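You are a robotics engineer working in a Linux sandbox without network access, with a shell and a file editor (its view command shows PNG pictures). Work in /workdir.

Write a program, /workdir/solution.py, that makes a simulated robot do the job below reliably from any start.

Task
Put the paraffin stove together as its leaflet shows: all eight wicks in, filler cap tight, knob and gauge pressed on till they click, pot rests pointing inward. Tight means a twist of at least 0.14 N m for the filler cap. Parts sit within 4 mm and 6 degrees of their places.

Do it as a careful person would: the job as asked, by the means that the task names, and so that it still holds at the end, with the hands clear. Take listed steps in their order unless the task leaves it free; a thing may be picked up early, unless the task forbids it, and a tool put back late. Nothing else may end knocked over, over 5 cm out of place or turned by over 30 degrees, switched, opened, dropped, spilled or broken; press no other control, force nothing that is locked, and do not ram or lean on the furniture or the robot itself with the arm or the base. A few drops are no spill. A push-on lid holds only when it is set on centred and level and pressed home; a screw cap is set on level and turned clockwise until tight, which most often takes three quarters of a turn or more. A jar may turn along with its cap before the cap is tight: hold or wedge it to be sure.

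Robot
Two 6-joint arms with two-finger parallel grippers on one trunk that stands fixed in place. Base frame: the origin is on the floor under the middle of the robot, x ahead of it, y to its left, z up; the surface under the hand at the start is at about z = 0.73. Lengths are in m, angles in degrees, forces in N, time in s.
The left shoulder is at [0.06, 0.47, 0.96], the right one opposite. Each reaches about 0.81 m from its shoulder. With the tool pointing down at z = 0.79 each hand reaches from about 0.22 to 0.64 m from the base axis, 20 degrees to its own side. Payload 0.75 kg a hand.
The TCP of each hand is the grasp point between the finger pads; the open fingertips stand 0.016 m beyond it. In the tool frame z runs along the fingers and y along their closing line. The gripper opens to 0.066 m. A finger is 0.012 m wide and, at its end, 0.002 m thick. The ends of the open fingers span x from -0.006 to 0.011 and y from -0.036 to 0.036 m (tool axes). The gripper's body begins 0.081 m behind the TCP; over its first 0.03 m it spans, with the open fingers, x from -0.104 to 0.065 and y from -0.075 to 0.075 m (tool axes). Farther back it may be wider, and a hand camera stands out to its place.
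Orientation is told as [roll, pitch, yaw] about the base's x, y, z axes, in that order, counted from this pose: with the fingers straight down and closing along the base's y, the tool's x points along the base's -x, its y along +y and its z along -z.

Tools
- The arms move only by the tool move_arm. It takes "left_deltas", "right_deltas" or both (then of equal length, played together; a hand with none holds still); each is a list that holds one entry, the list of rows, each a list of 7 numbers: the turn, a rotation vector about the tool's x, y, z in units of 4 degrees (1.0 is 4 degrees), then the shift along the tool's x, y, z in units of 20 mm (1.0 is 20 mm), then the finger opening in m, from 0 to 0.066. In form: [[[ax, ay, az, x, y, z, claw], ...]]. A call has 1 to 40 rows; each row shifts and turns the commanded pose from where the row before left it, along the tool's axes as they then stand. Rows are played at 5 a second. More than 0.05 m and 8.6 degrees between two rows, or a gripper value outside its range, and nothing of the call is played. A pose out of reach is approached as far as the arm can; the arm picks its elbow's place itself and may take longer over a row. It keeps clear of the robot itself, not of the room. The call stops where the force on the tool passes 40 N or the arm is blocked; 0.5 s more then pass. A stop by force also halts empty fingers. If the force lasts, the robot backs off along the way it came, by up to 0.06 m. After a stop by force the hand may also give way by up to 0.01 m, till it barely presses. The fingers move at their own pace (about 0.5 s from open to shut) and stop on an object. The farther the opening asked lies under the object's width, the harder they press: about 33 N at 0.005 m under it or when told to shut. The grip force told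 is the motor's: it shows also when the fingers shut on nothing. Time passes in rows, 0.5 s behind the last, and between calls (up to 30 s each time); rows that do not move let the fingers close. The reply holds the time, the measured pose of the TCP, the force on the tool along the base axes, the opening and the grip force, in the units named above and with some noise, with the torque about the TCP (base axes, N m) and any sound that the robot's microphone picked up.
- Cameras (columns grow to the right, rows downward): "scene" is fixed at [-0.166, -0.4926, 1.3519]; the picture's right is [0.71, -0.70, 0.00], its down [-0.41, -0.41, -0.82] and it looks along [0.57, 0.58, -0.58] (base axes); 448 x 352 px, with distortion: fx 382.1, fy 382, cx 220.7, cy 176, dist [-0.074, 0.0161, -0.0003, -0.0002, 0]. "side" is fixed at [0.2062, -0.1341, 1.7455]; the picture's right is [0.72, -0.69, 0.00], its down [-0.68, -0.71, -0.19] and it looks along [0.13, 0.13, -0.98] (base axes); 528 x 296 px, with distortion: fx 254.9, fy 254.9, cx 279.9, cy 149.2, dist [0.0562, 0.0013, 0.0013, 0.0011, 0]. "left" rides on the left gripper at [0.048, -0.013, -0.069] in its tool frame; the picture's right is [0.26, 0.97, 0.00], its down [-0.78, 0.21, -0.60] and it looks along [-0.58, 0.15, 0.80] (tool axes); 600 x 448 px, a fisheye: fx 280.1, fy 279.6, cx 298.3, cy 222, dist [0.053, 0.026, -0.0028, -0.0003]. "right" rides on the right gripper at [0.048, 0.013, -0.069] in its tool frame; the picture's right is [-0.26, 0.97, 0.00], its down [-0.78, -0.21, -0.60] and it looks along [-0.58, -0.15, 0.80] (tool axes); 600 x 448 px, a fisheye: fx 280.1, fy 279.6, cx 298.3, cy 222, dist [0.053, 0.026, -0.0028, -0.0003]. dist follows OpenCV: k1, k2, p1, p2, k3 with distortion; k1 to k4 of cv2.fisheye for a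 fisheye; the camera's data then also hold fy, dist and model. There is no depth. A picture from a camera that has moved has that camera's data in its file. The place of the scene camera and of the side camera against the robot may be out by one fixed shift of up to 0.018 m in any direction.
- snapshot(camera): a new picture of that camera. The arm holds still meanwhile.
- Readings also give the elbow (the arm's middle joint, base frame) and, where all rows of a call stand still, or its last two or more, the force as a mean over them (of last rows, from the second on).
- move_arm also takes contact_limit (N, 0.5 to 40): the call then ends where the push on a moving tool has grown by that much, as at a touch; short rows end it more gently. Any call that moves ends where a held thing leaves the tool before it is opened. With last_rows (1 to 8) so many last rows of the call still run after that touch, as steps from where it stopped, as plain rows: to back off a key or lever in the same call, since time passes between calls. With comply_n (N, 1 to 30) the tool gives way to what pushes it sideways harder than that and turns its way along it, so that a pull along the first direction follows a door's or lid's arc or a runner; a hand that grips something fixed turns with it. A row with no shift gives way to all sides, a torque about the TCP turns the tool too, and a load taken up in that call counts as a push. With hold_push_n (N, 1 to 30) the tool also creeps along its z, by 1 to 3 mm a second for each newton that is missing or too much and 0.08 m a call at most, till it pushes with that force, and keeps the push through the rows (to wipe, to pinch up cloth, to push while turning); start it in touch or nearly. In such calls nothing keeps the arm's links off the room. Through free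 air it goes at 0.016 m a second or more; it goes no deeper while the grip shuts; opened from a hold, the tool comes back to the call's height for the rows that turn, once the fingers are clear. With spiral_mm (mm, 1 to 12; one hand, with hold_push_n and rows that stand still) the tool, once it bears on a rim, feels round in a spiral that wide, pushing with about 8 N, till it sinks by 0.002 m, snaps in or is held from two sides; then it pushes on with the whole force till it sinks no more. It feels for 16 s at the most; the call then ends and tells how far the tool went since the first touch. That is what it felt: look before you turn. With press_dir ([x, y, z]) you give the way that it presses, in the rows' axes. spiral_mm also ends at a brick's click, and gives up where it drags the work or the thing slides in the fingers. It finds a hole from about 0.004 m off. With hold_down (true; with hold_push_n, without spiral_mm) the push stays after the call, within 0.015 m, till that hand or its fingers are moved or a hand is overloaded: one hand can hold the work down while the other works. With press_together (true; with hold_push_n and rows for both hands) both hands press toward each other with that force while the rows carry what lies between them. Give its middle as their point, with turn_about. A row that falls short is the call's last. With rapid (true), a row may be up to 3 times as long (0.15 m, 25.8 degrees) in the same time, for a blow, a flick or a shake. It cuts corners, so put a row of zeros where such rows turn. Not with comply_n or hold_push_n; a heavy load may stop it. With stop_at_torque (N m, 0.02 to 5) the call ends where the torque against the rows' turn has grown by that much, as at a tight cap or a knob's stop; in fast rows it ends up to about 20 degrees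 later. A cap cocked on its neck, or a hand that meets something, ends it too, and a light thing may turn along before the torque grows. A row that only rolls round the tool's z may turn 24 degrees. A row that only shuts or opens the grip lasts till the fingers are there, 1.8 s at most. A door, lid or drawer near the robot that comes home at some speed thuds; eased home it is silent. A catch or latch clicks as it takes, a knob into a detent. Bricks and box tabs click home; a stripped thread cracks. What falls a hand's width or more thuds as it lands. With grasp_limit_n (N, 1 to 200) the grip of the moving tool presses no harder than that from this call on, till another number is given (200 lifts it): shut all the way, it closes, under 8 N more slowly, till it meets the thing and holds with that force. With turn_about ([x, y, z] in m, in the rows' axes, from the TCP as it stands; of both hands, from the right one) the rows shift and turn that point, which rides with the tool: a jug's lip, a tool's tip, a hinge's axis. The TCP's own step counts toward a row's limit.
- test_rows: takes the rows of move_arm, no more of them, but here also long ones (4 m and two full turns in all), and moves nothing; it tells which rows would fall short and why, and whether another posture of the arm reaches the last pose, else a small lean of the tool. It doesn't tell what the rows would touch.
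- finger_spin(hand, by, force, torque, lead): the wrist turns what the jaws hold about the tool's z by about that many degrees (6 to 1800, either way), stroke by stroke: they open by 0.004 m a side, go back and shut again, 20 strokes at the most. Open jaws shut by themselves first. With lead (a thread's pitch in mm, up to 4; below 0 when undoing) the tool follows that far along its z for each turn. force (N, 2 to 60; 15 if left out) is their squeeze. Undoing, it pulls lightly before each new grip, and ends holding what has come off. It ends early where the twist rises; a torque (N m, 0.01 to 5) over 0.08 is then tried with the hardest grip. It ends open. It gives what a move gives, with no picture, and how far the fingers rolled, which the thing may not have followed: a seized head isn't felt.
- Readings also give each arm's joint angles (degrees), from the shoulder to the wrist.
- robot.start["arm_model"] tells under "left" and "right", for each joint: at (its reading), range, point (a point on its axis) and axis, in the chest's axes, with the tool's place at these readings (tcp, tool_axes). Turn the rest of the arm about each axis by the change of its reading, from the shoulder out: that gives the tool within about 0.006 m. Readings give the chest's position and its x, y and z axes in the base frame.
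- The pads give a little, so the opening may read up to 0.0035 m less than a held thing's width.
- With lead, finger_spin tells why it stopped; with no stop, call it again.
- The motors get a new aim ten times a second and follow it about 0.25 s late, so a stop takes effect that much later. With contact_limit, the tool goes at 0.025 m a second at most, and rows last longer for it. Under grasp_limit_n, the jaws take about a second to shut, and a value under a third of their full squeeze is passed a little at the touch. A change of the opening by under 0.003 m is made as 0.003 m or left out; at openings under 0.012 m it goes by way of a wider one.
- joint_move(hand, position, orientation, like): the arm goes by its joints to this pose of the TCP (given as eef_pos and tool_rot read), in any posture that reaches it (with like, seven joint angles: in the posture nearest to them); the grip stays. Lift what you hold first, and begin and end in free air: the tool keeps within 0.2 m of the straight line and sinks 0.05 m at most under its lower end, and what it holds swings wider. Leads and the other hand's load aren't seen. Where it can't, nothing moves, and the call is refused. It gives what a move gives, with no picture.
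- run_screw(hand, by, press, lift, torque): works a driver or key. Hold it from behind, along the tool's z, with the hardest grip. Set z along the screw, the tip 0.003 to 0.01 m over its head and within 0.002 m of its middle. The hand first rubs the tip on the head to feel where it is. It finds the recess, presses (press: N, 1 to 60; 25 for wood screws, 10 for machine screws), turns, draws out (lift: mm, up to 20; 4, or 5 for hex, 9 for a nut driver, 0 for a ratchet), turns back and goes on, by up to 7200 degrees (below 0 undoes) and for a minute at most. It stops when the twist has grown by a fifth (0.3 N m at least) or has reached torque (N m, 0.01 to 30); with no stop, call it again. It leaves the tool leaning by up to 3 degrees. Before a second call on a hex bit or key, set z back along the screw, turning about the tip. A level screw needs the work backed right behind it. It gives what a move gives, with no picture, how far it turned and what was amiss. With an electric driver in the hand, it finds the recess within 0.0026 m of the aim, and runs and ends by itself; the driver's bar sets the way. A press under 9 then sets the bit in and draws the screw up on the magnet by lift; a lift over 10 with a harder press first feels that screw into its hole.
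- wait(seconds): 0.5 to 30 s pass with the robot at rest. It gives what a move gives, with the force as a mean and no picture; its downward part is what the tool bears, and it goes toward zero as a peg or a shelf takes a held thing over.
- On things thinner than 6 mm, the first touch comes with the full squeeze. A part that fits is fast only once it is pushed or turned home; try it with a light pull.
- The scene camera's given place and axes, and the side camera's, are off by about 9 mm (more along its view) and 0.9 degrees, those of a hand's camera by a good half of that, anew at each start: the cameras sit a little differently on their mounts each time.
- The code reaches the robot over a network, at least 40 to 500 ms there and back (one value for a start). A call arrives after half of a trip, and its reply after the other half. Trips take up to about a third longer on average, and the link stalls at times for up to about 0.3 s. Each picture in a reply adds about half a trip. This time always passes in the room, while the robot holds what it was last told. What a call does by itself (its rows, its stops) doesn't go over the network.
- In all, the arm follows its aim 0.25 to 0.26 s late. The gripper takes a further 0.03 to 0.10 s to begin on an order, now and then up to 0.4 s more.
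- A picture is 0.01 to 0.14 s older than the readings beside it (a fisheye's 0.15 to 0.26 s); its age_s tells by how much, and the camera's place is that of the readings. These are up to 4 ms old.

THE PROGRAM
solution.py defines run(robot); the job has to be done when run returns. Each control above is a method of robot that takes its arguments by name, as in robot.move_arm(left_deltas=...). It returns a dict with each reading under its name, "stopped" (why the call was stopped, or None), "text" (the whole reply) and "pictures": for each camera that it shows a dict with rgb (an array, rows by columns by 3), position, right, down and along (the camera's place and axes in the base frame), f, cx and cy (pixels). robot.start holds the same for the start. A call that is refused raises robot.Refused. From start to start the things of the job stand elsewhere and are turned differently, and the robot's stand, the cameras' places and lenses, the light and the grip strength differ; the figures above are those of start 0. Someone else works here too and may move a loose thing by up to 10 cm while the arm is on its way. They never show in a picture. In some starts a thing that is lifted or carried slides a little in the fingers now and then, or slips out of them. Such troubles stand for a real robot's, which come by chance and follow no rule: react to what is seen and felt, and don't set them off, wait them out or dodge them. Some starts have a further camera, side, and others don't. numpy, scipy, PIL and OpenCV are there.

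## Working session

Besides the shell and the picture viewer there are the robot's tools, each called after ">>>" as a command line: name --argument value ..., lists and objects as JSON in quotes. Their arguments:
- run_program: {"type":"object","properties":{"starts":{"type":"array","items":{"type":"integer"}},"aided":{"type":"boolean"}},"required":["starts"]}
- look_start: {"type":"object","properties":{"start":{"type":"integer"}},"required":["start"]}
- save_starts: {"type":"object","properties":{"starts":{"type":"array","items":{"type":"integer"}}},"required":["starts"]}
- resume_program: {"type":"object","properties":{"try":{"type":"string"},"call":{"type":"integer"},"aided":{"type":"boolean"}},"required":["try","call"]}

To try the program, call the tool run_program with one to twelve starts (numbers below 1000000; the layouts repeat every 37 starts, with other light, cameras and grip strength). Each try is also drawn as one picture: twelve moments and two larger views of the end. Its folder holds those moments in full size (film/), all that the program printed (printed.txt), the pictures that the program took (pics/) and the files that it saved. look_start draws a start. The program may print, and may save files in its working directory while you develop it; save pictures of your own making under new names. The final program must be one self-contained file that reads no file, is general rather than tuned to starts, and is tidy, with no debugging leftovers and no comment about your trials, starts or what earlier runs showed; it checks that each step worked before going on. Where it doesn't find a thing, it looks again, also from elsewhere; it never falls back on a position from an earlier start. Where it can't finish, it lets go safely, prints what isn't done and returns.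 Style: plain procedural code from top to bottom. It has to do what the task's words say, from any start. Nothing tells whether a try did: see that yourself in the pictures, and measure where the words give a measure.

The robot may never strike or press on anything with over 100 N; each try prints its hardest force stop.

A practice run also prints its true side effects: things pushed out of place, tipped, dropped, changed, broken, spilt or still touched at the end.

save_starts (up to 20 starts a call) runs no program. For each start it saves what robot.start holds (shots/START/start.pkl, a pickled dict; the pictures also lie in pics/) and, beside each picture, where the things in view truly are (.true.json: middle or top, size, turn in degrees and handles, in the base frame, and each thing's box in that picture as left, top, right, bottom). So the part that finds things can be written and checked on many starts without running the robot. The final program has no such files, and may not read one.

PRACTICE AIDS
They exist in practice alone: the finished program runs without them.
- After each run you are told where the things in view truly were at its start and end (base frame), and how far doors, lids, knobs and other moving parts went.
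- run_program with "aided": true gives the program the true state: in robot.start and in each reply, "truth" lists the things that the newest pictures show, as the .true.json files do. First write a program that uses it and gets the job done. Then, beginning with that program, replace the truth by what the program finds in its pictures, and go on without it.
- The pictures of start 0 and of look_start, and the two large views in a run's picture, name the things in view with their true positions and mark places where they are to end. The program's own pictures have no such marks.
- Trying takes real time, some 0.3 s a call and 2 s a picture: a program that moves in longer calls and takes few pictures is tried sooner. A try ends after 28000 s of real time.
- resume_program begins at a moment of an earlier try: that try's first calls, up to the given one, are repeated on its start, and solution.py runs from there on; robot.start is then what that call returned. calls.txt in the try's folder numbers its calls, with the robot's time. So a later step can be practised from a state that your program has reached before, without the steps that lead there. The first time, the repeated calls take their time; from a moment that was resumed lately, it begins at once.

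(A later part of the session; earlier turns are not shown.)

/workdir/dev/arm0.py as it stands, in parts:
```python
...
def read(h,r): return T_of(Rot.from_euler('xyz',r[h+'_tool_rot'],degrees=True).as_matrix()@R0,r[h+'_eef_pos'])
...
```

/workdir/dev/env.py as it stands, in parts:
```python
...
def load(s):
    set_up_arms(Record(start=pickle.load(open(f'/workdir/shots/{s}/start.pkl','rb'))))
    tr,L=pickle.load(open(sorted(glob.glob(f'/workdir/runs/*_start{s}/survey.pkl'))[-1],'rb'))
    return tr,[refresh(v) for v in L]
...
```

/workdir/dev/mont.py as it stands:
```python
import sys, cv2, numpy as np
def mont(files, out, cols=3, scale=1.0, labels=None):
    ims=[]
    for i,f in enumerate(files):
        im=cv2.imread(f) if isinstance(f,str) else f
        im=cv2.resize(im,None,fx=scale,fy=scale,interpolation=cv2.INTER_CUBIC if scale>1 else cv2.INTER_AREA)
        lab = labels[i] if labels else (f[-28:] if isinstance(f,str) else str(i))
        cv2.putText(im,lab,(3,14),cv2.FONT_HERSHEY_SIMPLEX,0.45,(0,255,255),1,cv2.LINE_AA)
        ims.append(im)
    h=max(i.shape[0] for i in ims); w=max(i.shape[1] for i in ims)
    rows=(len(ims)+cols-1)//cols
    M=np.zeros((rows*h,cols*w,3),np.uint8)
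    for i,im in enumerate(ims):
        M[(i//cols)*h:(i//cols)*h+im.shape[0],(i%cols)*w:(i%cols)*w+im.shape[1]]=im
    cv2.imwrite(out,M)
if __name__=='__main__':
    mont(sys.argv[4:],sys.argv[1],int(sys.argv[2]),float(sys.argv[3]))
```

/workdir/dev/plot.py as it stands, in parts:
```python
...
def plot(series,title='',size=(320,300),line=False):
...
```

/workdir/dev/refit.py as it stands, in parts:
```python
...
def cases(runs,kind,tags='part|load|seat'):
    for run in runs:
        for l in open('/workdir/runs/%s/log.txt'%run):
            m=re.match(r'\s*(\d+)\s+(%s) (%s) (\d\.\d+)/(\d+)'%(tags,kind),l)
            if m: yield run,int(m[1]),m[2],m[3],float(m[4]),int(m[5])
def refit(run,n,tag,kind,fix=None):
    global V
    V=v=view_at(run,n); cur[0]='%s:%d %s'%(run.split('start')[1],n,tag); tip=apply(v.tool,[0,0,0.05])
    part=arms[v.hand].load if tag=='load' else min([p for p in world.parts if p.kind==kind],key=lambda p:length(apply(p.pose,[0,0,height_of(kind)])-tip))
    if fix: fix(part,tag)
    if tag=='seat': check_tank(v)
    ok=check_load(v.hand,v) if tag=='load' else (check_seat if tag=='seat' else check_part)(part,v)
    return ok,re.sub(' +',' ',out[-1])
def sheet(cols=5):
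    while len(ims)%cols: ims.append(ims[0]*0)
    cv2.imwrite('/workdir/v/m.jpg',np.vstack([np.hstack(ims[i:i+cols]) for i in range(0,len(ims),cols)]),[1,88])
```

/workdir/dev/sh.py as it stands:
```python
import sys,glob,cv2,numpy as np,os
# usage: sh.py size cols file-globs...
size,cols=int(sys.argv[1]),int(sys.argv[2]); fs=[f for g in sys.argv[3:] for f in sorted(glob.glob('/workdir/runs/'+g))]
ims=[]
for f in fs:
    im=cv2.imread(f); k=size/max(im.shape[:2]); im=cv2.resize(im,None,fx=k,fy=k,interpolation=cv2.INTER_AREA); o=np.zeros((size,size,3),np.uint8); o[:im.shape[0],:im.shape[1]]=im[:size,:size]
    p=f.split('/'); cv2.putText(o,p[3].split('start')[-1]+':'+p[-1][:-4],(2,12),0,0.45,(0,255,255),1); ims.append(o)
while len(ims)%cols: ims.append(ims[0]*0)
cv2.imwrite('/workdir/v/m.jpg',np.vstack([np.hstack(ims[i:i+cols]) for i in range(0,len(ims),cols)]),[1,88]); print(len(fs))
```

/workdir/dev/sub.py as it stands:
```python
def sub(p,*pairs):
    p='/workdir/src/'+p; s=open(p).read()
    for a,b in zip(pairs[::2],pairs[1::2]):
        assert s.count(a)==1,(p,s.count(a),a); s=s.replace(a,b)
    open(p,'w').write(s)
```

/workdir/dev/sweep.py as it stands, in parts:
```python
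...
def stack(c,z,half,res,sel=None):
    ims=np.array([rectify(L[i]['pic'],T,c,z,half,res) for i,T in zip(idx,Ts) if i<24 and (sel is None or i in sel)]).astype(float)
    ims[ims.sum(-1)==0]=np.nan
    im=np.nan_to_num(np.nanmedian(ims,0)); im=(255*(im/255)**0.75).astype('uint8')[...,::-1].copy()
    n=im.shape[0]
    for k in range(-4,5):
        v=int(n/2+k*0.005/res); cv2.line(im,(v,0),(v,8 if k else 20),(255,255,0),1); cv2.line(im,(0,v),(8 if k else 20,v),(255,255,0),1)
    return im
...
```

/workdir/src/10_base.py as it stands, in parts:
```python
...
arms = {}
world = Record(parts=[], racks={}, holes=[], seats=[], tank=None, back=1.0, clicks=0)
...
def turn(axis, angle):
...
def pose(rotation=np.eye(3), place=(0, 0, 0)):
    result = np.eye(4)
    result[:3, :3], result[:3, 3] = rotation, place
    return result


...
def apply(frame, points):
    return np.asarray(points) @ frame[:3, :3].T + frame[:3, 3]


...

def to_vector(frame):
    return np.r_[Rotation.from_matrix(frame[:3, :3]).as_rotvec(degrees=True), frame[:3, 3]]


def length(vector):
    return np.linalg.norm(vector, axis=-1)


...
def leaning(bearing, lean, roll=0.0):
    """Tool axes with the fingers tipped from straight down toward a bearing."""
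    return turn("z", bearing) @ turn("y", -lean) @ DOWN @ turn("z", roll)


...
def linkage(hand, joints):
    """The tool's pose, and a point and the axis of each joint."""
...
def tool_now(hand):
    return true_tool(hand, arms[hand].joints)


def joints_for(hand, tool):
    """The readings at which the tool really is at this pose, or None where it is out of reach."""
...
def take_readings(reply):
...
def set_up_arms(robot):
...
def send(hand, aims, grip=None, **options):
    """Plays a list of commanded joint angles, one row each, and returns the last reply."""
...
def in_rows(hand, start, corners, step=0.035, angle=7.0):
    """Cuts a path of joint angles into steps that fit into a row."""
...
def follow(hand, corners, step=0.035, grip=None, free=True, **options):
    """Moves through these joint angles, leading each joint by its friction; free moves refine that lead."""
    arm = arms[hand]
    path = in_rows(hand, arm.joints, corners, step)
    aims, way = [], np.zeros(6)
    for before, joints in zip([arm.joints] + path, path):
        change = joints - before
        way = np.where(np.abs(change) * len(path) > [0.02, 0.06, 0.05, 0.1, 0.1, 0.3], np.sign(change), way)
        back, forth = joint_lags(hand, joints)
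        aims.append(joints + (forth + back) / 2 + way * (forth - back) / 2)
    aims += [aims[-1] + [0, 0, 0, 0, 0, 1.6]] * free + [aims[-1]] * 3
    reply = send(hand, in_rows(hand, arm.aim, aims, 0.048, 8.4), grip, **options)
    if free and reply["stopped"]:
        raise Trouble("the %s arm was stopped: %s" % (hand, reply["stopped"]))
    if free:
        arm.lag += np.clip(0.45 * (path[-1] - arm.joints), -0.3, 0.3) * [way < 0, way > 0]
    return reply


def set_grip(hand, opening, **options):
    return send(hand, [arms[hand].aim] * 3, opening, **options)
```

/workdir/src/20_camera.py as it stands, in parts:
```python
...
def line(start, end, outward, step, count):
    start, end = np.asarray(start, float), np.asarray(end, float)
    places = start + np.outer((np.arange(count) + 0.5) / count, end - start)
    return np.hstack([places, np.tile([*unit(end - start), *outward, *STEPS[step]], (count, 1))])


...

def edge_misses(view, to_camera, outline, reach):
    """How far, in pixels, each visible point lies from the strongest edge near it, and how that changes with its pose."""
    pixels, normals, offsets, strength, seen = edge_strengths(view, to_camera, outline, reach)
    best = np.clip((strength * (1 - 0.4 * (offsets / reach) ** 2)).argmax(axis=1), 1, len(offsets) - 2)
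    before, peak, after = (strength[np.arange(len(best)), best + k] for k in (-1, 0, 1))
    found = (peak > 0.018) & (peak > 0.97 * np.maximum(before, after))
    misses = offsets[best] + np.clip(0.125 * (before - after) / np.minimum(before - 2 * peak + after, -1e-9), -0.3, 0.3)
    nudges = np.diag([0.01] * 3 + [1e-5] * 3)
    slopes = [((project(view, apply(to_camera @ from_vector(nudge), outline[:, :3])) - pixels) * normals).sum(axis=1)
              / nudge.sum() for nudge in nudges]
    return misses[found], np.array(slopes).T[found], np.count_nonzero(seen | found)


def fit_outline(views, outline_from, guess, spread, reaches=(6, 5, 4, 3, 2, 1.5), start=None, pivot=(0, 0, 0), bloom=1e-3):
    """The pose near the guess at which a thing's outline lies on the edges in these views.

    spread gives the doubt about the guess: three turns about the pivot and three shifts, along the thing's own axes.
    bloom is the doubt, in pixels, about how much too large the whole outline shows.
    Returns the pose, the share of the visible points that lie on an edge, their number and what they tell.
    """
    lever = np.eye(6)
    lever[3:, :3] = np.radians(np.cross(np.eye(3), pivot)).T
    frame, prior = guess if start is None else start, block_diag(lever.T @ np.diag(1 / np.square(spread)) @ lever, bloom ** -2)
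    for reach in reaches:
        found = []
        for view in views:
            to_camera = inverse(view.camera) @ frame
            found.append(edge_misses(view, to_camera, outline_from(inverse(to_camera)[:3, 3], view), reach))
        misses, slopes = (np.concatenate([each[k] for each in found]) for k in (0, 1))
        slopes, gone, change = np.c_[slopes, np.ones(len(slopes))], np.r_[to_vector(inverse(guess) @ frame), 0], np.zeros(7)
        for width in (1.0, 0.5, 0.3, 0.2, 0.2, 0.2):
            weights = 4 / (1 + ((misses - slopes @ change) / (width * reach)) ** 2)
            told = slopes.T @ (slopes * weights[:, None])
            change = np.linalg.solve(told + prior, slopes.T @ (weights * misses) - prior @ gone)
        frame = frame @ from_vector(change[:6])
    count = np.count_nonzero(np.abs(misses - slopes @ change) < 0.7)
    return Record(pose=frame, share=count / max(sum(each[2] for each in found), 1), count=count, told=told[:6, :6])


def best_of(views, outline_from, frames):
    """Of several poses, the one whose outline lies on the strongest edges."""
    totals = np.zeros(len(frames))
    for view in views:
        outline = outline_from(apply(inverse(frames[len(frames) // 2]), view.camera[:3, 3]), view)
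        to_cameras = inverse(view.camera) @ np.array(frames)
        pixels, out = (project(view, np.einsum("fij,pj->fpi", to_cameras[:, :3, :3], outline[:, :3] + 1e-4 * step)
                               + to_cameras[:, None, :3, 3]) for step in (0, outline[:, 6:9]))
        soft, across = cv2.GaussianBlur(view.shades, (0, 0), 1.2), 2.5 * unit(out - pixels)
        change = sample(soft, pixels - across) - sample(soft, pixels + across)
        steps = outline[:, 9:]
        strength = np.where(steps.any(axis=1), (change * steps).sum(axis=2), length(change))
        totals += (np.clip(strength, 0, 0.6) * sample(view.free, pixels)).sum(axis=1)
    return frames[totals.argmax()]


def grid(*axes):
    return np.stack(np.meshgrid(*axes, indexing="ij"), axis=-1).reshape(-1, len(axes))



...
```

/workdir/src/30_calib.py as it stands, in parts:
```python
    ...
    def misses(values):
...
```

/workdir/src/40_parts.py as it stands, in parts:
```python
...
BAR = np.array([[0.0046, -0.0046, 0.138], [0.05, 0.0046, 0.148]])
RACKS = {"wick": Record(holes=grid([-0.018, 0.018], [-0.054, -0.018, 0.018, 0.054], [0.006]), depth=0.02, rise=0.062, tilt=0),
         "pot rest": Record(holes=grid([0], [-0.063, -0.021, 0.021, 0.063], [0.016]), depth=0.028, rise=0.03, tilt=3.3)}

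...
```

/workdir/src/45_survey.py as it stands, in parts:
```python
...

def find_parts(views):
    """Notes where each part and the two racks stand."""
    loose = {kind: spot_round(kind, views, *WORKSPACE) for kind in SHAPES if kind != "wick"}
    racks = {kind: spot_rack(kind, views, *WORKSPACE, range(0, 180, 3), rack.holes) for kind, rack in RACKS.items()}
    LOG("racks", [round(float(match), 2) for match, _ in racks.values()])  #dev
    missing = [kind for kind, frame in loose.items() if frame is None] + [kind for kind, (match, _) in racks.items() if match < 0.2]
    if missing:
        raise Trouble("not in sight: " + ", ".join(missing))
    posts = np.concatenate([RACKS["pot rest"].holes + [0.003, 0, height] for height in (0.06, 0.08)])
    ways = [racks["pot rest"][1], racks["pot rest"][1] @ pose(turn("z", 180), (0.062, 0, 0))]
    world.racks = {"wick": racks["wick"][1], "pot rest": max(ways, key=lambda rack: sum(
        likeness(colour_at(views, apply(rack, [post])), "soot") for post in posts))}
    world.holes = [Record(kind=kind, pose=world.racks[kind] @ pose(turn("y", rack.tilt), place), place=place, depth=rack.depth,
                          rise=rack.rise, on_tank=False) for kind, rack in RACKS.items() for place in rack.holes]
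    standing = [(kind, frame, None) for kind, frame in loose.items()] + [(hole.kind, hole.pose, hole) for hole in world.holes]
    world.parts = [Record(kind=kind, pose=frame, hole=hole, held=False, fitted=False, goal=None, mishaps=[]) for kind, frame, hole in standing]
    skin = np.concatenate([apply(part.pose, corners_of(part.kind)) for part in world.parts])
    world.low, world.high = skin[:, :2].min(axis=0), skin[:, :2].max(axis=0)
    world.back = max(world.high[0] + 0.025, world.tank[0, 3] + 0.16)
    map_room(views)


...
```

```bash
cd /workdir; python3 - <<'E'
import pickle
from types import SimpleNamespace
v,a,w=pickle.load(open('runs/035_start21/views/0655.pkl','rb'))
for t in v['truth']:
    if t['name'] in('pot rest','stove tank','fuel gauge'): print(t)
E
for k in wick cap gauge knob 'inner sleeve' 'outer sleeve' 'heat shield' 'flame spreader' 'pot rest'; do echo "$k" $(cat runs/035_start*/log.txt | awk -v k="hop $k" '/ hop /{on=index($0,k)>0; if(on)n++; f=0} on&&/felt/{m++; if(!f)u++; f=1} END{print "hops",n,"with felt",u,"felts",m}'); done; cat runs/035_start*/log.txt | grep ' hop ' | awk '{for(i=1;i<=NF;i++) if($i=="lean") print $3,$(i+1)}' | sort | uniq -c | awk '{printf "%s:%s=%s ",$2,$3,$1}'; python3 dev/sh.py 330 4 '035_start21/show/0188*' '035_start21/show/0195_load*' '035_start15/show/0244*' '035_start15/show/0254_load*' '035_start16/show/0210*'
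```

```text
{'name': 'stove tank', 'centre': [0.354, 0.082, 0.78], 'size': [0.204, 0.204, 0.1], 'yaw': -90.0, 'tilt': 0, 'foot_top_z': [0.73, 0.83]}
{'name': 'pot rest', 'centre': [0.356, 0.131, 0.89], 'size': [0.055, 0.01, 0.148], 'yaw': 102.0, 'tilt': 20, 'foot_top_z': [0.811, 0.969]}
{'name': 'pot rest', 'centre': [0.472, -0.152, 0.819], 'size': [0.055, 0.01, 0.148], 'yaw': -86.0, 'tilt': 3, 'foot_top_z': [0.744, 0.894]}
{'name': 'pot rest', 'centre': [0.513, -0.149, 0.819], 'size': [0.055, 0.01, 0.148], 'yaw': -86.0, 'tilt': 3, 'foot_top_z': [0.744, 0.894]}
{'name': 'pot rest', 'centre': [0.555, -0.147, 0.819], 'size': [0.055, 0.01, 0.148], 'yaw': -86.0, 'tilt': 3, 'foot_top_z': [0.744, 0.894]}
{'name': 'fuel gauge', 'centre': [0.422, 0.014, 0.797], 'size': [0.027, 0.026, 0.022], 'yaw': 31.0, 'tilt': 0, 'foot_top_z': [0.786, 0.808]}
wick hops 80 with felt 1 felts 1
cap hops 19 with felt felts
gauge hops 22 with felt 14 felts 19
knob hops 19 with felt 11 felts 12
inner sleeve hops 13 with felt felts
outer sleeve hops 16 with felt 1 felts 1
heat shield hops 10 with felt felts
flame spreader hops 16 with felt felts
pot rest hops 32 with felt 10 felts 12
cap:0=16 cap:10=2 cap:30=1 flame:0=11 flame:10=5 gauge:0=10 gauge:10=5 gauge:20=7 heat:0=10 inner:0=11 inner:10=2 knob:0=4 knob:10=8 knob:20=1 knob:30=1 knob:40=4 knob:50=1 outer:0=13 outer:10=3 pot:0=9 pot:10=5 pot:20=4 pot:30=8 pot:40=2 pot:50=2 pot:52=2 wick:0=7 wick:10=13 wick:20=30 wick:30=19 wick:40=11 8
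```

View /workdir/v/m.jpg

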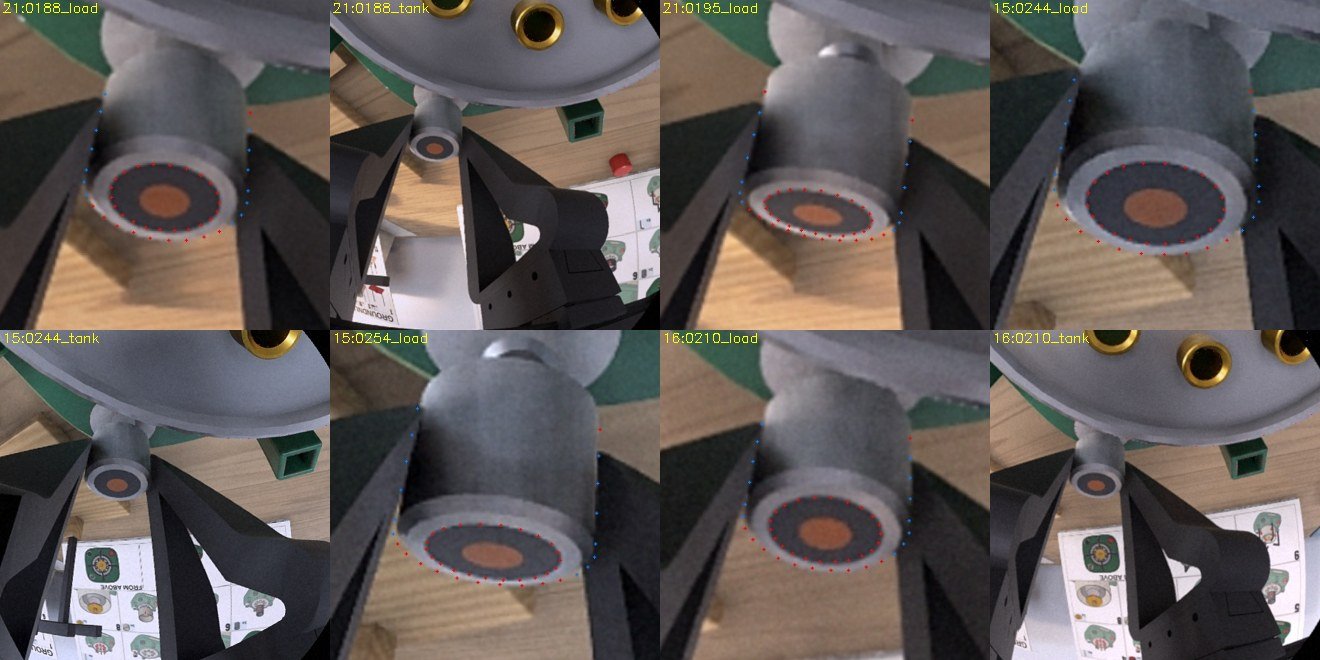

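```bash
cd /workdir; cat > /tmp/lag.py <<'E'
exec(open('/workdir/dev/env.py').read())
np.set_printoptions(precision=2,suppress=True,linewidth=200,floatmode='fixed',sign=' ')
run,hand,a,b=sys.argv[1],sys.argv[2],int(sys.argv[3]),int(sys.argv[4])
f=open('/workdir/runs/%s/states.pkl'%run,'rb'); prev=None
while True:
    k,A,w=pickle.load(f)
    if k>b: break
    if k>=a-1:
        arm=A[hand]
        if prev is not None: print(k,'dq',arm.joints-prev,'lag',arm.aim-arm.joints)
        prev=arm.joints
E
python3 /tmp/lag.py 035_start15 right 430 441; python3 /tmp/lag.py 035_start22 left 541 551; grep settle runs/035_start15/log.txt | awk '$1>430 && $1<438'; grep settle runs/035_start22/log.txt | awk '$1>541 && $1<549'
```

```text
430 dq [ 0.00  0.93 -0.00  0.08 -0.44  0.08] lag [ 0.22 -0.47 -0.94 -0.63 -0.05  0.32]
432 dq [-0.02  1.66  0.49 -0.94 -1.25  0.88] lag [ 0.19 -0.54 -0.39 -0.08 -0.16 -0.22]
433 dq [-0.02  0.03 -0.12  1.15 -0.12 -1.11] lag [ 0.19 -1.90 -0.83 -0.19 -0.11  0.23]
434 dq [ 0.01 -0.04 -0.08 -0.82  0.31  0.44] lag [ 0.17 -1.86 -0.50 -0.29 -0.39  0.31]
435 dq [ 0.01 -0.01  0.32  0.35 -0.56  0.16] lag [ 0.14 -1.84 -0.58 -0.35  0.13  0.30]
436 dq [-0.01  0.10 -0.36 -0.73  0.35  0.28] lag [ 0.12 -1.94 -0.72  0.06 -0.14 -0.13]
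437 dq [-0.02  0.59  0.82  0.32 -1.45 -0.16] lag [ 0.12 -0.46 -0.10 -0.10 -0.45  0.34]
438 dq [-0.03  0.47  1.12 -0.11 -1.59 -0.00] lag [ 0.14 -0.29 -0.51 -0.43 -0.21  0.82]
439 dq [-0.01  0.85  0.43 -0.24 -1.17  0.50] lag [ 0.28 -0.41 -0.31 -0.40 -0.40  0.58]
440 dq [ 0.01  0.78  0.83 -0.21 -1.60  0.27] lag [ 0.27 -0.38 -0.59 -0.42 -0.15  0.59]
441 dq [-0.01  0.44  0.03  0.02 -0.59 -0.07] lag [ 0.28 -0.30 -0.34 -0.58 -0.37  0.84]
541 dq [ 0.02  0.40  0.72 -0.05 -1.26 -0.05] lag [ 0.30 -0.29 -0.31  0.01 -0.18 -0.12]
543 dq [ 0.00  0.02  1.29 -0.08 -2.03 -0.95] lag [ 0.35 -0.67 -0.31  0.03 -0.04 -0.02]
544 dq [-0.03 -0.02 -0.01 -0.01  0.04  0.48] lag [ 0.34 -2.23 -0.54  0.03  0.03 -0.40]
545 dq [-0.04 -0.33  0.23 -0.09 -0.17 -0.01] lag [ 0.42 -2.09 -0.50  0.12  0.19 -0.44]
546 dq [ 0.00  0.01 -0.11  0.01  0.09 -0.50] lag [ 0.44 -2.14 -0.92  0.08  0.17 -0.10]
547 dq [ 0.04 -0.08 -0.05  0.18  0.00  0.20] lag [ 0.43 -2.11 -0.90 -0.05  0.22 -0.14]
548 dq [-0.02  0.61  1.32  0.00 -1.94 -0.39] lag [ 0.46 -0.42 -0.17 -0.07 -0.24  0.26]
549 dq [ 0.01  0.55  1.33  0.04 -1.96  0.02] lag [ 0.45 -0.33 -0.20 -0.11 -0.22  0.34]
550 dq [-0.03  0.67  1.28 -0.01 -1.94 -0.00] lag [ 0.48 -0.33 -0.30 -0.10 -0.12  0.36]
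551 dq [ 0.05  0.77  1.12 -0.01 -1.90  0.08] lag [ 0.43 -0.34 -0.26 -0.09 -0.15  0.29]
 432    settle 0 [-0.7 -1.1 -1.6]
 433    settle 1 [-2.6  1.2 -1. ]
 434    settle 2 [-0.872 -0.719 -0.388]
 435    settle 3 [-1.9  0.7 -1.5]
 436    settle 4 [ 0.297 -0.469 -0.551]
 543    settle 0 [ 0.   0.3 -2.7]
 544    settle 1 [ 0.   0.5 -2.5]
 545    settle 2 [ 0.7  1.  -1.5]
 546    settle 3 [ 0.838  0.763 -0.987]
 547    settle 4 [ 0.228 -0.593 -0.209]
```

```bash
cd /workdir; cat > /tmp/reg.py <<'E'
exec(open('/workdir/dev/refit.py').read())
kind,tags=sys.argv[1],sys.argv[2]; show=set(sys.argv[3:])
runs=[r.split('/')[-1] for r in sorted(glob.glob('/workdir/runs/035_*'))]
for run,n,tag,k,sh,cnt in cases(runs,kind,tags):
    key='%s:%d'%(run.split('start')[1],n)
    if show and key not in show: continue
    try: ok,txt=refit(run,n,tag,k)
    except Exception as e: print(key,'EXC',repr(e)); continue
    print(key,ok,txt.replace(k,'').replace('  ',' '))
if show: sheet(min(5,len(ims)))
E
python3 /tmp/reg.py 'pot rest' seat | cut -c1-100; python3 /tmp/reg.py 'pot rest' 'seat|load' 20:568 20:571 22:554 22:578 21:647 > /dev/null
```

```text
14:553 True  seat 0.68/101 [ 0.1 -0.6 -0.1 0.1 -0.2 -0.4] te [-1.8 3.5 0.5] tilt 1
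14:556 True  seat 0.66/83 [ 0.6 -0.1 -0.6 -0.2 1. -1.6] te [-1.3 3.3 1.9] tilt 1
14:584 True  seat 0.65/84 [ 0.2 0.3 -0.4 0.5 0.2 0.6] te [-3.5 4.1 -0.1] tilt 1
14:604 True  seat 0.68/101 [ 0. 0.1 -0.5 -0.1 -0.2 -0.8] te [-1.6 2.8 1.1] tilt 1
14:607 True  seat 0.69/88 [ 0.3 0.4 -1.3 -0.8 0.6 -1.8] te [-1.6 3.1 2.3] tilt 1
14:624 False  seat 0.62/76 [ 0.4 1.2 -1.1 -1.4 1.1 3.4] te [-2.7 2.1 -2.6] tilt 1
14:626 True  seat 0.66/98 [ 0.2 0.5 -0.7 0.2 0.2 -1.2] te [-3.1 2.8 1.7] tilt 1
14:642 True  seat 0.74/109 [ 0. -0.1 -0.5 0.7 0.2 -0.8] te [-2.9 3.4 1.1] tilt 1
14:662 None  seat 0.35/49 [ 3. -0.2 7.2 -0.5 2.7 1.3] te [-58.9 72.9 -2. ] tilt 1
14:665 None  seat 0.21/26 [ -3.8 1.6 -16. -0.6 -2.9 -0.9] te [-58.2 62.5 0.8] tilt 1
14:693 EXC AttributeError("'types.SimpleNamespace' object has no attribute 'play'")
14:693 EXC AttributeError("'types.SimpleNamespace' object has no attribute 'play'")
14:693 EXC AttributeError("'types.SimpleNamespace' object has no attribute 'play'")
19:573 False  seat 0.75/85 [ -0.2 -4.2 1.2 2.1 -1.7 -12.7] te [-10.6 2.1 0.5] tilt 8
19:575 True  seat 0.53/78 [ 0.5 0.1 -1.9 -0.2 -0.3 0.3] te [-13.3 1.9 -11. ] tilt 8
19:594 False  seat 0.55/81 [ 1.9 0.6 -2.7 -1.1 4.8 1.5] te [-13. 3.1 -11.9] tilt 8
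19:596 False  seat 0.58/86 [ 1.8 0.6 -2.4 -1.2 4.8 1.3] te [-13.2 2.9 -11.6] tilt 8
19:615 True  seat 0.78/105 [-0.2 -0.2 0. -0. -0.9 -0.9] te [-1.7 2.5 1.1] tilt 0
19:636 True  seat 0.63/72 [-0.1 -0.6 0.4 1.3 -0.2 -2.4] te [-1.8 3. 1.5] tilt 1
19:655 True  seat 0.73/82 [1.2 0.5 0.2 0.6 1.5 0.7] te [-0.1 1.1 -0.2] tilt 1
20:526 True  seat 0.70/104 [-0.5 0.4 -0.2 -0. -0.3 -2.5] te [ 3.5 -0.1 2. ] tilt 2
20:529 True  seat 0.68/100 [-0.2 0.8 0.5 0.5 -0.9 -3.1] te [2.9 0.3 2.8] tilt 2
20:548 True  seat 0.69/102 [ 0.9 0.7 0.2 -0.4 2.5 -2.2] te [2.4 1. 2.8] tilt 1
20:568 False  seat 0.65/91 [ 1. 0.6 1.8 -1.1 1.7 10.6] te [ 3.7 0.2 -11.1] tilt 2
20:571 True  seat 0.70/83 [-0.7 -0.3 0.2 0.7 -0.7 -3. ] te [ 3.9 -0.2 2.2] tilt 2
20:588 None  seat 0.23/28 [ 0. 0.5 2.4 -0.8 0.2 33.4] te [-60.5 58.9 -32.9] tilt 1
20:590 None  seat 0.29/31 [ 0.8 -0.5 0.3 -0.6 0.6 39.2] te [-60.6 57.5 -39.1] tilt 1
20:618 None  seat 0.29/33 [-1. 0. -3.8 0.7 -0.9 1.7] te [-59.2 56.9 -1.3] tilt 1
20:618 None  seat 0.29/33 [-1. 0. -3.8 0.7 -0.9 1.7] te [-59.2 56.9 -1.3] tilt 1
20:618 None  seat 0.29/33 [-1. 0. -3.8 0.7 -0.9 1.7] te [-59.2 56.9 -1.3] tilt 1
21:636 True  seat 0.60/89 [-0.5 0.9 -0.2 -0.7 -0.8 -2.7] te [-4.5 -4.4 2.3] tilt 1
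21:639 True  seat 0.68/83 [-0.1 -0.4 -1. 0.9 -0.6 -3.5] te [-5.5 -4.4 2.7] tilt 1
21:655 None  seat 0.25/33 [-1.6 0.8 -3.4 -0.3 -2.8 -0.2] te [ 0.4 -14.8 30.9] tilt 20
21:657 False  seat 0.57/77 [ 1.7 2.7 6.1 -2.7 -0.1 -12.8] te [ -1.9 -14.9 44.3] tilt 20
21:676 None  seat 0.28/41 [-2.3 1.4 -4.4 -0.5 -1.9 3.6] te [ -61. 106.7 -127.7] tilt 90
21:678 None  seat 0.24/35 [-0.3 -0.6 -2.8 0.3 -0. 2.6] te [ -60.8 105.1 -127.5] tilt 90
21:706 EXC AttributeError("'types.SimpleNamespace' object has no attribute 'play'")
21:706 EXC AttributeError("'types.SimpleNamespace' object has no attribute 'play'")
22:532 True  seat 0.72/107 [ 0.9 -0.2 -0.4 0.2 0. -1.5] te [ 5.4 -1.9 1.7] tilt 1
22:535 True  seat 0.70/104 [ 0.9 -0.2 -0.2 0.6 -0.5 -2.6] te [ 4.4 -1.7 2.9] tilt 1
22:554 True  seat 0.59/88 [ 0.8 -0.1 -0. 0.5 2.3 -2.3] te [ 4.6 -2.1 2.6] tilt 0
22:575 True  seat 0.72/106 [-0.1 1.5 -0.3 -1.3 0.3 -0.8] te [ 5.1 -1.8 0.7] tilt 2
22:578 True  seat 0.56/73 [-0.5 0.2 0.6 0.2 -1.1 -1.3] te [ 5.3 -2.4 0.7] tilt 2
23:534 True  seat 0.69/102 [ 0. 0.1 -0.1 -0.4 -0.8 -2.2] te [-1.2 -1.5 2.5] tilt 0
23:537 True  seat 0.66/77 [-0.1 -0.4 -0.2 -0.2 -0.9 -0.2] te [-0.3 -1.2 0.3] tilt 0
```

View /workdir/v/m.jpg

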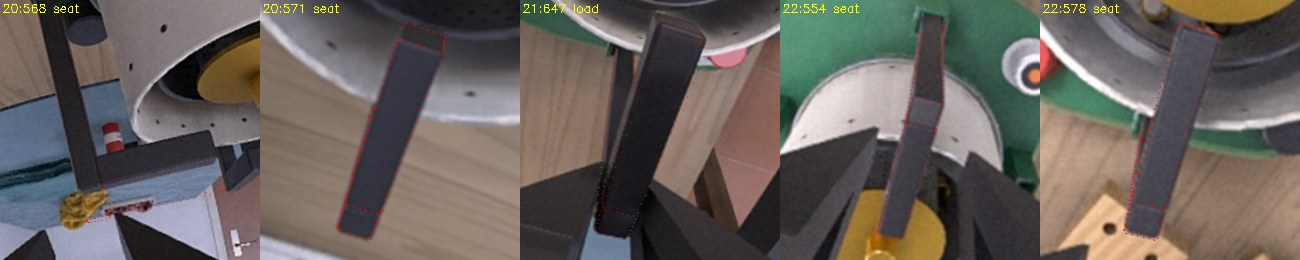

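```bash
cd /workdir; cp -r src /tmp/src_035; cat > /tmp/e1.py <<'E'
import sys; sys.path.insert(0,'/workdir/dev')
from sub import sub
sub('20_camera.py',
'''def edge_misses(view, to_camera, outline, reach):
    """How far, in pixels, each visible point lies from the strongest edge near it, and how that changes with its pose."""''',
'''def edge_misses(view, to_camera, outline, reach, near):
    """How far each visible point lies from the strongest edge by it, and how that changes with its pose.

    The unit is a pixel, or for points nearer than near what a pixel would cover there.
    """''',
'''    return misses[found], np.array(slopes).T[found], np.count_nonzero(seen | found)''',
'''    scale = np.maximum(near / length(apply(to_camera, outline[:, :3])), 1)
    return (misses / scale)[found], (slopes / scale).T[found], np.count_nonzero(seen | found)''',
'''def fit_outline(views, outline_from, guess, spread, reaches=(6, 5, 4, 3, 2, 1.5), start=None, pivot=(0, 0, 0), bloom=1e-3):''',
'''def fit_outline(views, outline_from, guess, spread, reaches=(6, 5, 4, 3, 2, 1.5), start=None, pivot=(0, 0, 0), rough=False):''',
'''    bloom is the doubt, in pixels, about how much too large the whole outline shows.
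''','''    A rough outline may be a little too large or too small, and is trusted less where the camera is near.
''',
'''    frame, prior = guess if start is None else start, block_diag(lever.T @ np.diag(1 / np.square(spread)) @ lever, bloom ** -2)''',
'''    frame, prior = guess if start is None else start, block_diag(lever.T @ np.diag(1 / np.square(spread)) @ lever, 3 if rough else 1e6)''',
'''view), reach))''','''view), reach, 0.17 * rough))''',
'''np.clip(strength, 0, 0.6)''','''np.clip(strength, 0, 0.4)''',
'''def grid(*axes):
    return np.stack(np.meshgrid(*axes, indexing="ij"), axis=-1).reshape(-1, len(axes))

''','''def grid(*axes):
    return np.stack(np.meshgrid(*axes, indexing="ij"), axis=-1).reshape(-1, len(axes))
''')
sub('10_base.py',
'''def to_vector(frame):''','''def pivoted(frame, axes, point):
    """A pose turned, in its own frame, about one of its points."""
    return frame @ pose(axes, point - axes @ np.asarray(point, float))


def to_vector(frame):''',
'''    reply = send(hand, in_rows(hand, arm.aim, aims, 0.048, 8.4), grip, **options)''',
'''    reply = send(hand, in_rows(hand, arm.aim, aims, min(2 * step, 0.048), 8.4), grip, **options)''',
'''def set_grip(hand''','''def creep(hand, change):
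    """Turns the joints a little further, so gently that they do not overshoot."""
    return send(hand, [arms[hand].aim + change * share for share in (0.25, 0.6, 0.9, 1, 1)])


def set_grip(hand''')
sub('40_parts.py',
'''[0.006]), depth=0.02, rise=0.062, tilt=0),
         "pot rest": Record(holes=grid([0], [-0.063, -0.021, 0.021, 0.063], [0.016]), depth=0.028, rise=0.03, tilt=3.3)}''',
'''[0.006]), depth=0.02, rise=0.062, tilt=0),
         "pot rest": Record(holes=grid([0.0008], [-0.063, -0.021, 0.021, 0.063], [0.016]), depth=0.028, rise=0.03, tilt=3.3)}''')
sub('45_survey.py',
'''    world.holes = [Record(kind=kind, pose=world.racks[kind] @ pose(turn("y", rack.tilt), place), place=place, depth=rack.depth,
                          rise=rack.rise, on_tank=False) for kind, rack in RACKS.items() for place in rack.holes]
    standing = [(kind, frame, None) for kind, frame in loose.items()] + [(hole.kind, hole.pose, hole) for hole in world.holes]''',
'''    world.holes = [Record(kind=kind, pose=world.racks[kind] @ pose(place=place), place=place, depth=rack.depth, rise=rack.rise,
                          tilt=rack.tilt, play=0.0008, on_tank=False) for kind, rack in RACKS.items() for place in rack.holes]
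    standing = ([(kind, frame, None) for kind, frame in loose.items()]
                + [(hole.kind, at_rest(hole, hole.pose), hole) for hole in world.holes])''',
'''def find_parts(views):''','''def at_rest(station, frame):
    """How a part that was set upright into a station comes to lean there."""
    return pivoted(frame, turn("y", station.tilt), [0, 0, station.depth / 2])


def find_parts(views):''')
E
python3 /tmp/e1.py; grep -n "tilt\|spun_like\|station_of\|check_seat\|check_part\|check_tank\|check_load" src/[4-9]*.py | cut -c1-150 | wc -l
```

```text
34
```

```bash
cd /workdir; cat > /tmp/lag2.py <<'E'
exec(open('/workdir/dev/env.py').read())
import matplotlib; matplotlib.use('Agg'); import matplotlib.pyplot as plt
fig,ax=plt.subplots(6,3,figsize=(13,9))
for c,(run,hand) in enumerate([('035_start22','left'),('035_start15','right'),('035_start14','left')]):
    f=open('/workdir/runs/%s/states.pkl'%run,'rb'); prev=None; R=[]
    while True:
        try: k,A,w=pickle.load(f)
        except EOFError: break
        arm=A[hand]
        if prev is not None and hasattr(arm,'aim'): R.append(np.r_[k,arm.joints-prev,arm.aim-arm.joints,arm.lag.ravel()])
        prev=arm.joints
    R=np.array(R)
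    for j in range(6):
        for s,col in((1,'r'),(-1,'b')):
            m=(s*R[:,1+j]>[0.15,0.3,0.3,0.3,0.3,0.5][j])&(abs(R[:,1+j])<12); ax[j,c].plot(R[m,0],R[m,7+j],col+'.',ms=3)
        ax[j,c].plot(R[:,0],R[:,13+j],'b',lw=.5); ax[j,c].plot(R[:,0],R[:,19+j],'r',lw=.5); ax[j,c].set_ylim([(-.8,.8),(-3.5,.5),(-1.5,.8),(-1,1),(-1,1),(-1.5,1.5)][j])
plt.tight_layout(); plt.savefig('/workdir/v/m.png',dpi=85)
E
python3 /tmp/lag2.py
```

```text
Traceback (most recent call last):
  File "/tmp/lag2.py", line 2, in <module>
    import matplotlib; matplotlib.use('Agg'); import matplotlib.pyplot as plt
    ^^^^^^^^^^^^^^^^^
ModuleNotFoundError: No module named 'matplotlib'
```

View /workdir/v/m.png

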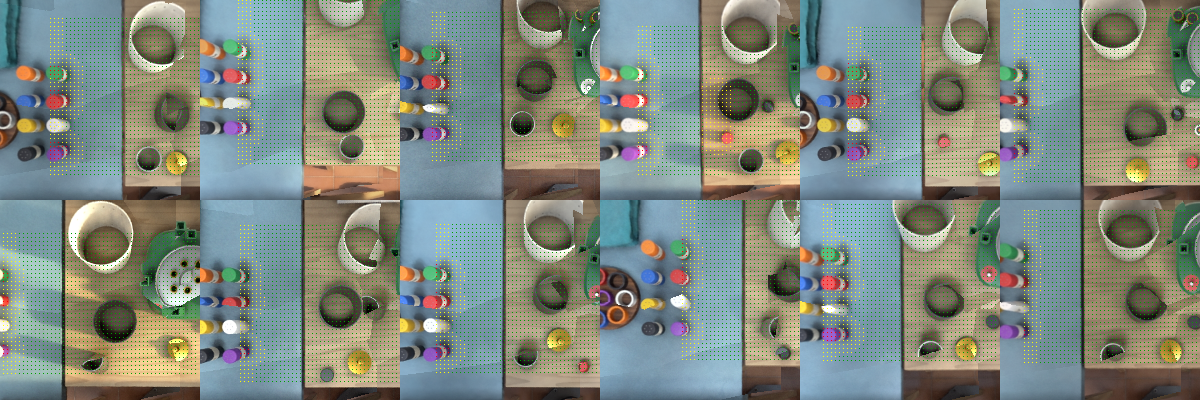

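```bash
cd /workdir; cat > /tmp/lag2.py <<'E'
exec(open('/workdir/dev/env.py').read())
W,H=400,125; im=np.full((6*H,3*W,3),255,np.uint8); lim=[(-.8,.8),(-3.5,.5),(-1.5,.8),(-1,1),(-1,1),(-1.5,1.5)]
for c,(run,hand) in enumerate([a.split(':') for a in sys.argv[1:]]):
    f=open('/workdir/runs/%s/states.pkl'%run,'rb'); prev=None; R=[]
    while True:
        try: k,A,w=pickle.load(f)
        except EOFError: break
        arm=A[hand]
        if prev is not None and hasattr(arm,'aim'): R.append(np.r_[k,arm.joints-prev,arm.aim-arm.joints,arm.lag.ravel()])
        prev=arm.joints
    R=np.array(R)
    for j in range(6):
        P=lambda k,v:(int(c*W+k/R[-1,0]*(W-10)),int(j*H+np.clip((lim[j][1]-v)/np.ptp(lim[j]),0,1)*(H-1)))
        cv2.line(im,P(0,0),P(R[-1,0],0),(200,200,200)); cv2.rectangle(im,(c*W,j*H),(c*W+W,j*H+H),(0,0,0)); cv2.putText(im,'J%d %s'%(j+1,lim[j]),(c*W+3,j*H+11),0,.35,(0,0,0))
        for s,col,o in((1,(0,0,255),19),(-1,(255,0,0),13)):
            for r in R[(s*R[:,1+j]>[0.15,0.3,0.3,0.3,0.3,0.5][j])&(abs(R[:,1+j])<12)]: cv2.circle(im,P(r[0],r[7+j]),1,col,-1)
            cv2.polylines(im,[np.int32([P(r[0],r[o+j]) for r in R])],False,tuple(min(255,x+150) for x in col))
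cv2.imwrite('/workdir/v/m.png',im)
E
python3 /tmp/lag2.py 035_start22:left 035_start15:right 035_start14:left
```

```text
(no output)
```

View /workdir/v/m.png

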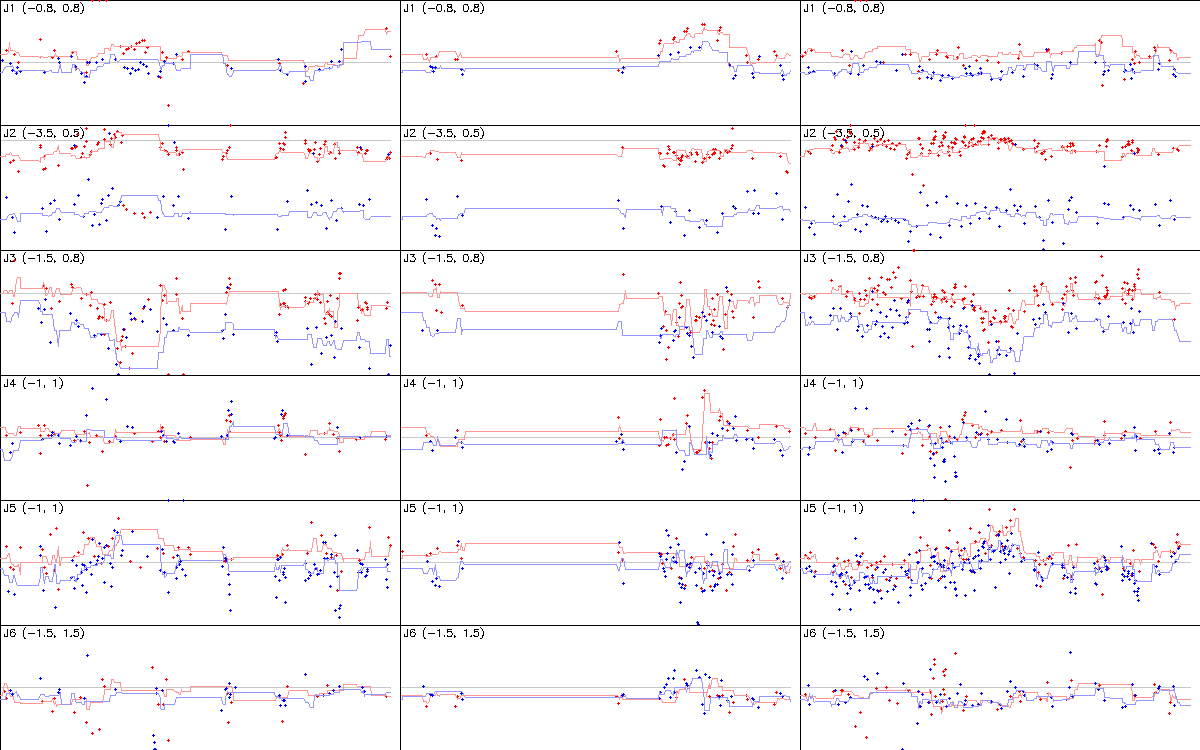

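```bash
cd /workdir; ls runs/035_start14; sed -n '300,304p' runs/035_start14/calls.txt | cut -c1-500; grep -A6 '^# 300 ' runs/035_start14/texts.txt | cut -c1-400
```

```text
calls.txt
ck
film
film.png
log.txt
pics
printed.txt
show
solution.py
states.pkl
texts.txt
views
300 637.3 s snapshot
301 639.6 s move_arm
302 641.6 s move_arm
303 643.0 s move_arm
304 646.0 s move_arm
```

```bash
cd /workdir; cat > dev/main.py <<'E'
def main(robot):
    set_up_arms(robot); h='left'; arm=arms[h]
    A=joints_for(h,pose(leaning(0,0),[0.3,0.3,1.03])); B=joints_for(h,pose(leaning(-50,30),[0.45,0.05,1.0])); C=joints_for(h,pose(leaning(-20,10,70),[0.3,0.1,1.05]))
    def lag(tag):
        send(h,in_rows(h,arm.aim,[A-3,A],0.006)+[A]*3); LOG(tag,(arm.aim-arm.joints).round(2).tolist())
    lag('start'); lag('again')
    for k in range(2):
        for i in range(4): send(h,in_rows(h,arm.aim,[B,C,A]))
        lag('big loops')
    for k in range(2):
        for i in range(4): send(h,in_rows(h,arm.aim,[A+[0,1,0,0,0,0]],0.001)); send(h,[A])
        lag('small')
    for k in range(2):
        for i in range(20): send(h,[A+[0,0.5*(i%2),0,0,0,0]])
        lag('calls')
    for v in (0.0004,0.004):
        p=tool_now(h)[:3,3]
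        for i in range(8 if v<0.001 else 2): take_readings(robot.move_arm(left_deltas=[[[0,0,0,0,-v,0,0.066]]*40]))
        LOG('tiny',v,(tool_now(h)[:3,3]-p)*1000)
E
```

```text
(no output)
```

>>> run_program --starts '[14]' --aided true

```text
start 14: the program ran to its end; ended at 233 s after 85 calls; force stops 0; side effects: none; picture: runs/036_start14/film.png
truly, at the start (base frame, m): stove tank middle [0.533, 0.116, 0.78], turned -100.0 degrees; stove wick middle [0.328, -0.021, 0.767], turned 3.0 degrees; stove wick middle [0.363, -0.019, 0.767], turned 3.0 degrees; stove wick middle [0.33, -0.057, 0.767], turned 3.0 degrees; stove wick middle [0.365, -0.055, 0.767], turned 3.0 degrees; stove wick middle [0.332, -0.093, 0.767], turned 3.0 degrees; stove wick middle [0.367, -0.091, 0.767], turned 3.0 degrees; stove wick middle [0.334, -0.129, 0.767], turned 3.0 degrees; stove wick middle [0.369, -0.127, 0.767], turned 3.0 degrees; inner sleeve middle [0.309, 0.346, 0.767], turned 98.0 degrees; outer sleeve middle [0.437, 0.334, 0.764], turned 83.0 degrees; heat shield middle [0.579, 0.327, 0.774], turned 11.0 degrees; flame spreader middle [0.317, 0.156, 0.743], turned -76.0 degrees; pot rest middle [0.456, -0.087, 0.819], turned -96.0 degrees; pot rest middle [0.498, -0.091, 0.819], turned -96.0 degrees; pot rest middle [0.54, -0.096, 0.819], turned -96.0 degrees
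truly, at the end (base frame, m): stove tank middle [0.533, 0.116, 0.78], turned -100.0 degrees; stove wick middle [0.328, -0.021, 0.767], turned 3.0 degrees; stove wick middle [0.363, -0.019, 0.767], turned 3.0 degrees; stove wick middle [0.33, -0.057, 0.767], turned 3.0 degrees; stove wick middle [0.365, -0.055, 0.767], turned 3.0 degrees; stove wick middle [0.332, -0.093, 0.767], turned 3.0 degrees; stove wick middle [0.367, -0.091, 0.767], turned 3.0 degrees; stove wick middle [0.334, -0.129, 0.767], turned 3.0 degrees; stove wick middle [0.369, -0.127, 0.767], turned 3.0 degrees; inner sleeve middle [0.309, 0.346, 0.767], turned 98.0 degrees; outer sleeve middle [0.437, 0.334, 0.764], turned 83.0 degrees; heat shield middle [0.579, 0.327, 0.774], turned 11.0 degrees; flame spreader middle [0.317, 0.156, 0.743], turned -76.0 degrees; pot rest middle [0.456, -0.087, 0.819], turned -96.0 degrees; pot rest middle [0.498, -0.091, 0.819], turned -96.0 degrees; pot rest middle [0.54, -0.096, 0.819], turned -96.0 degrees
calls 85 clock 233.3 cpu 0
```

```bash
cd /workdir; cat runs/036_start14/log.txt
```

```text
   1    anchor [ 0.042  0.099  0.064 -0.074 -0.095  0.054]
   2    anchor [ 0.05   0.173  0.016 -0.005 -0.047  0.049]
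   4 start [0.16, 0.18, 0.03, 0.15, 0.17, 0.34]
   5 again [-0.08, 0.27, -0.23, 0.27, 0.51, 0.08]
  10 big loops [0.1, 0.05, -0.26, 0.14, 0.23, -0.02]
  15 big loops [0.2, 0.35, -0.54, 0.13, 0.71, -0.02]
  24 small [0.36, -0.04, -0.48, 0.17, 0.77, 0.14]
  33 small [0.54, -0.32, -0.4, 0.12, 0.88, 0.33]
  54 calls [0.69, -0.31, -0.34, 0.06, 0.74, 0.38]
  75 calls [0.75, -0.28, -0.36, 0.08, 0.58, 0.34]
  83 tiny 0.0004 [-1.7 -0.1 -4.4]
  85 tiny 0.004 [-1.3 -5.7  0.6]
```

```bash
cd /workdir; grep -A14 '^# 5 ' runs/036_start14/texts.txt | cut -c1-300 | head -20; cat > dev/main.py <<'E'
def main(robot):
    set_up_arms(robot); h='left'; arm=arms[h]
    A=joints_for(h,pose(leaning(0,0),[0.3,0.3,1.03]))
    def lag(tag,step):
        aims=in_rows(h,arm.aim,[A-3,A],step)+[A]*3; send(h,aims); LOG(tag,len(aims),(arm.aim-arm.joints).round(2).tolist())
    def rebase():
        tool=linkage(h,arm.aim)[0]; angles=Rotation.from_matrix(tool[:3,:3]@DOWN).as_euler("xyz",degrees=True)
        take_readings(robot.joint_move(hand=h,position=tool[:3,3].tolist(),orientation=angles.tolist(),like=np.insert(arm.joints,2,0).tolist()))
        LOG('rebased',(arm.aim-arm.joints).round(2).tolist())
    for k in range(7): lag('fine',0.006)
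    rebase()
    for k in range(7): lag('coarse',0.02)
    for k in range(3): send(h,[A]*40); LOG('still',(arm.aim-arm.joints).round(2).tolist())
    lag('coarse',0.02)
    for k in range(3): rebase(); lag('coarse',0.02)
    for v in (0.0004,0.004,0.02):
        for i in range(3):
            p=tool_now(h)[:3,3]; take_readings(robot.move_arm(left_deltas=[[[0,0,0,0,-v,0,0.066]]*38+[[0]*6+[0.066]]*2])); LOG('tiny',v,((tool_now(h)[:3,3]-p)*1000).round(2).tolist())
E
```

```text
# 5 move_arm {} clock: 16.5
left_eef_pos: [0.3007, 0.3001, 1.0302]
left_tool_rot: [-0.1, -0.6, -0.2]
left_wrist_force: [0.3, -0.3, 1.2]
left_mean force: [0.7, 0.46, 1.24]
left_ft_torque: [-0.06, -0.1, -0.04]
left_grip_width: 0.0661
left_grip_force: 0.1
left_joint angles: [35.4, -12.2, 0.0, 109.1, -0.2, 82.6, 35.2]
left_elbow: [0.0559, 0.4732, 1.266]
right_eef_pos: [0.3794, -0.1739, 0.9888]
right_tool_rot: [-1.0, 1.2, 0.2]
right_wrist_force: [-1.5, -0.2, 0.9]
right_mean force: [-0.59, -0.8, 0.7]
right_ft_torque: [-0.04, 0.02, -0.02]
```

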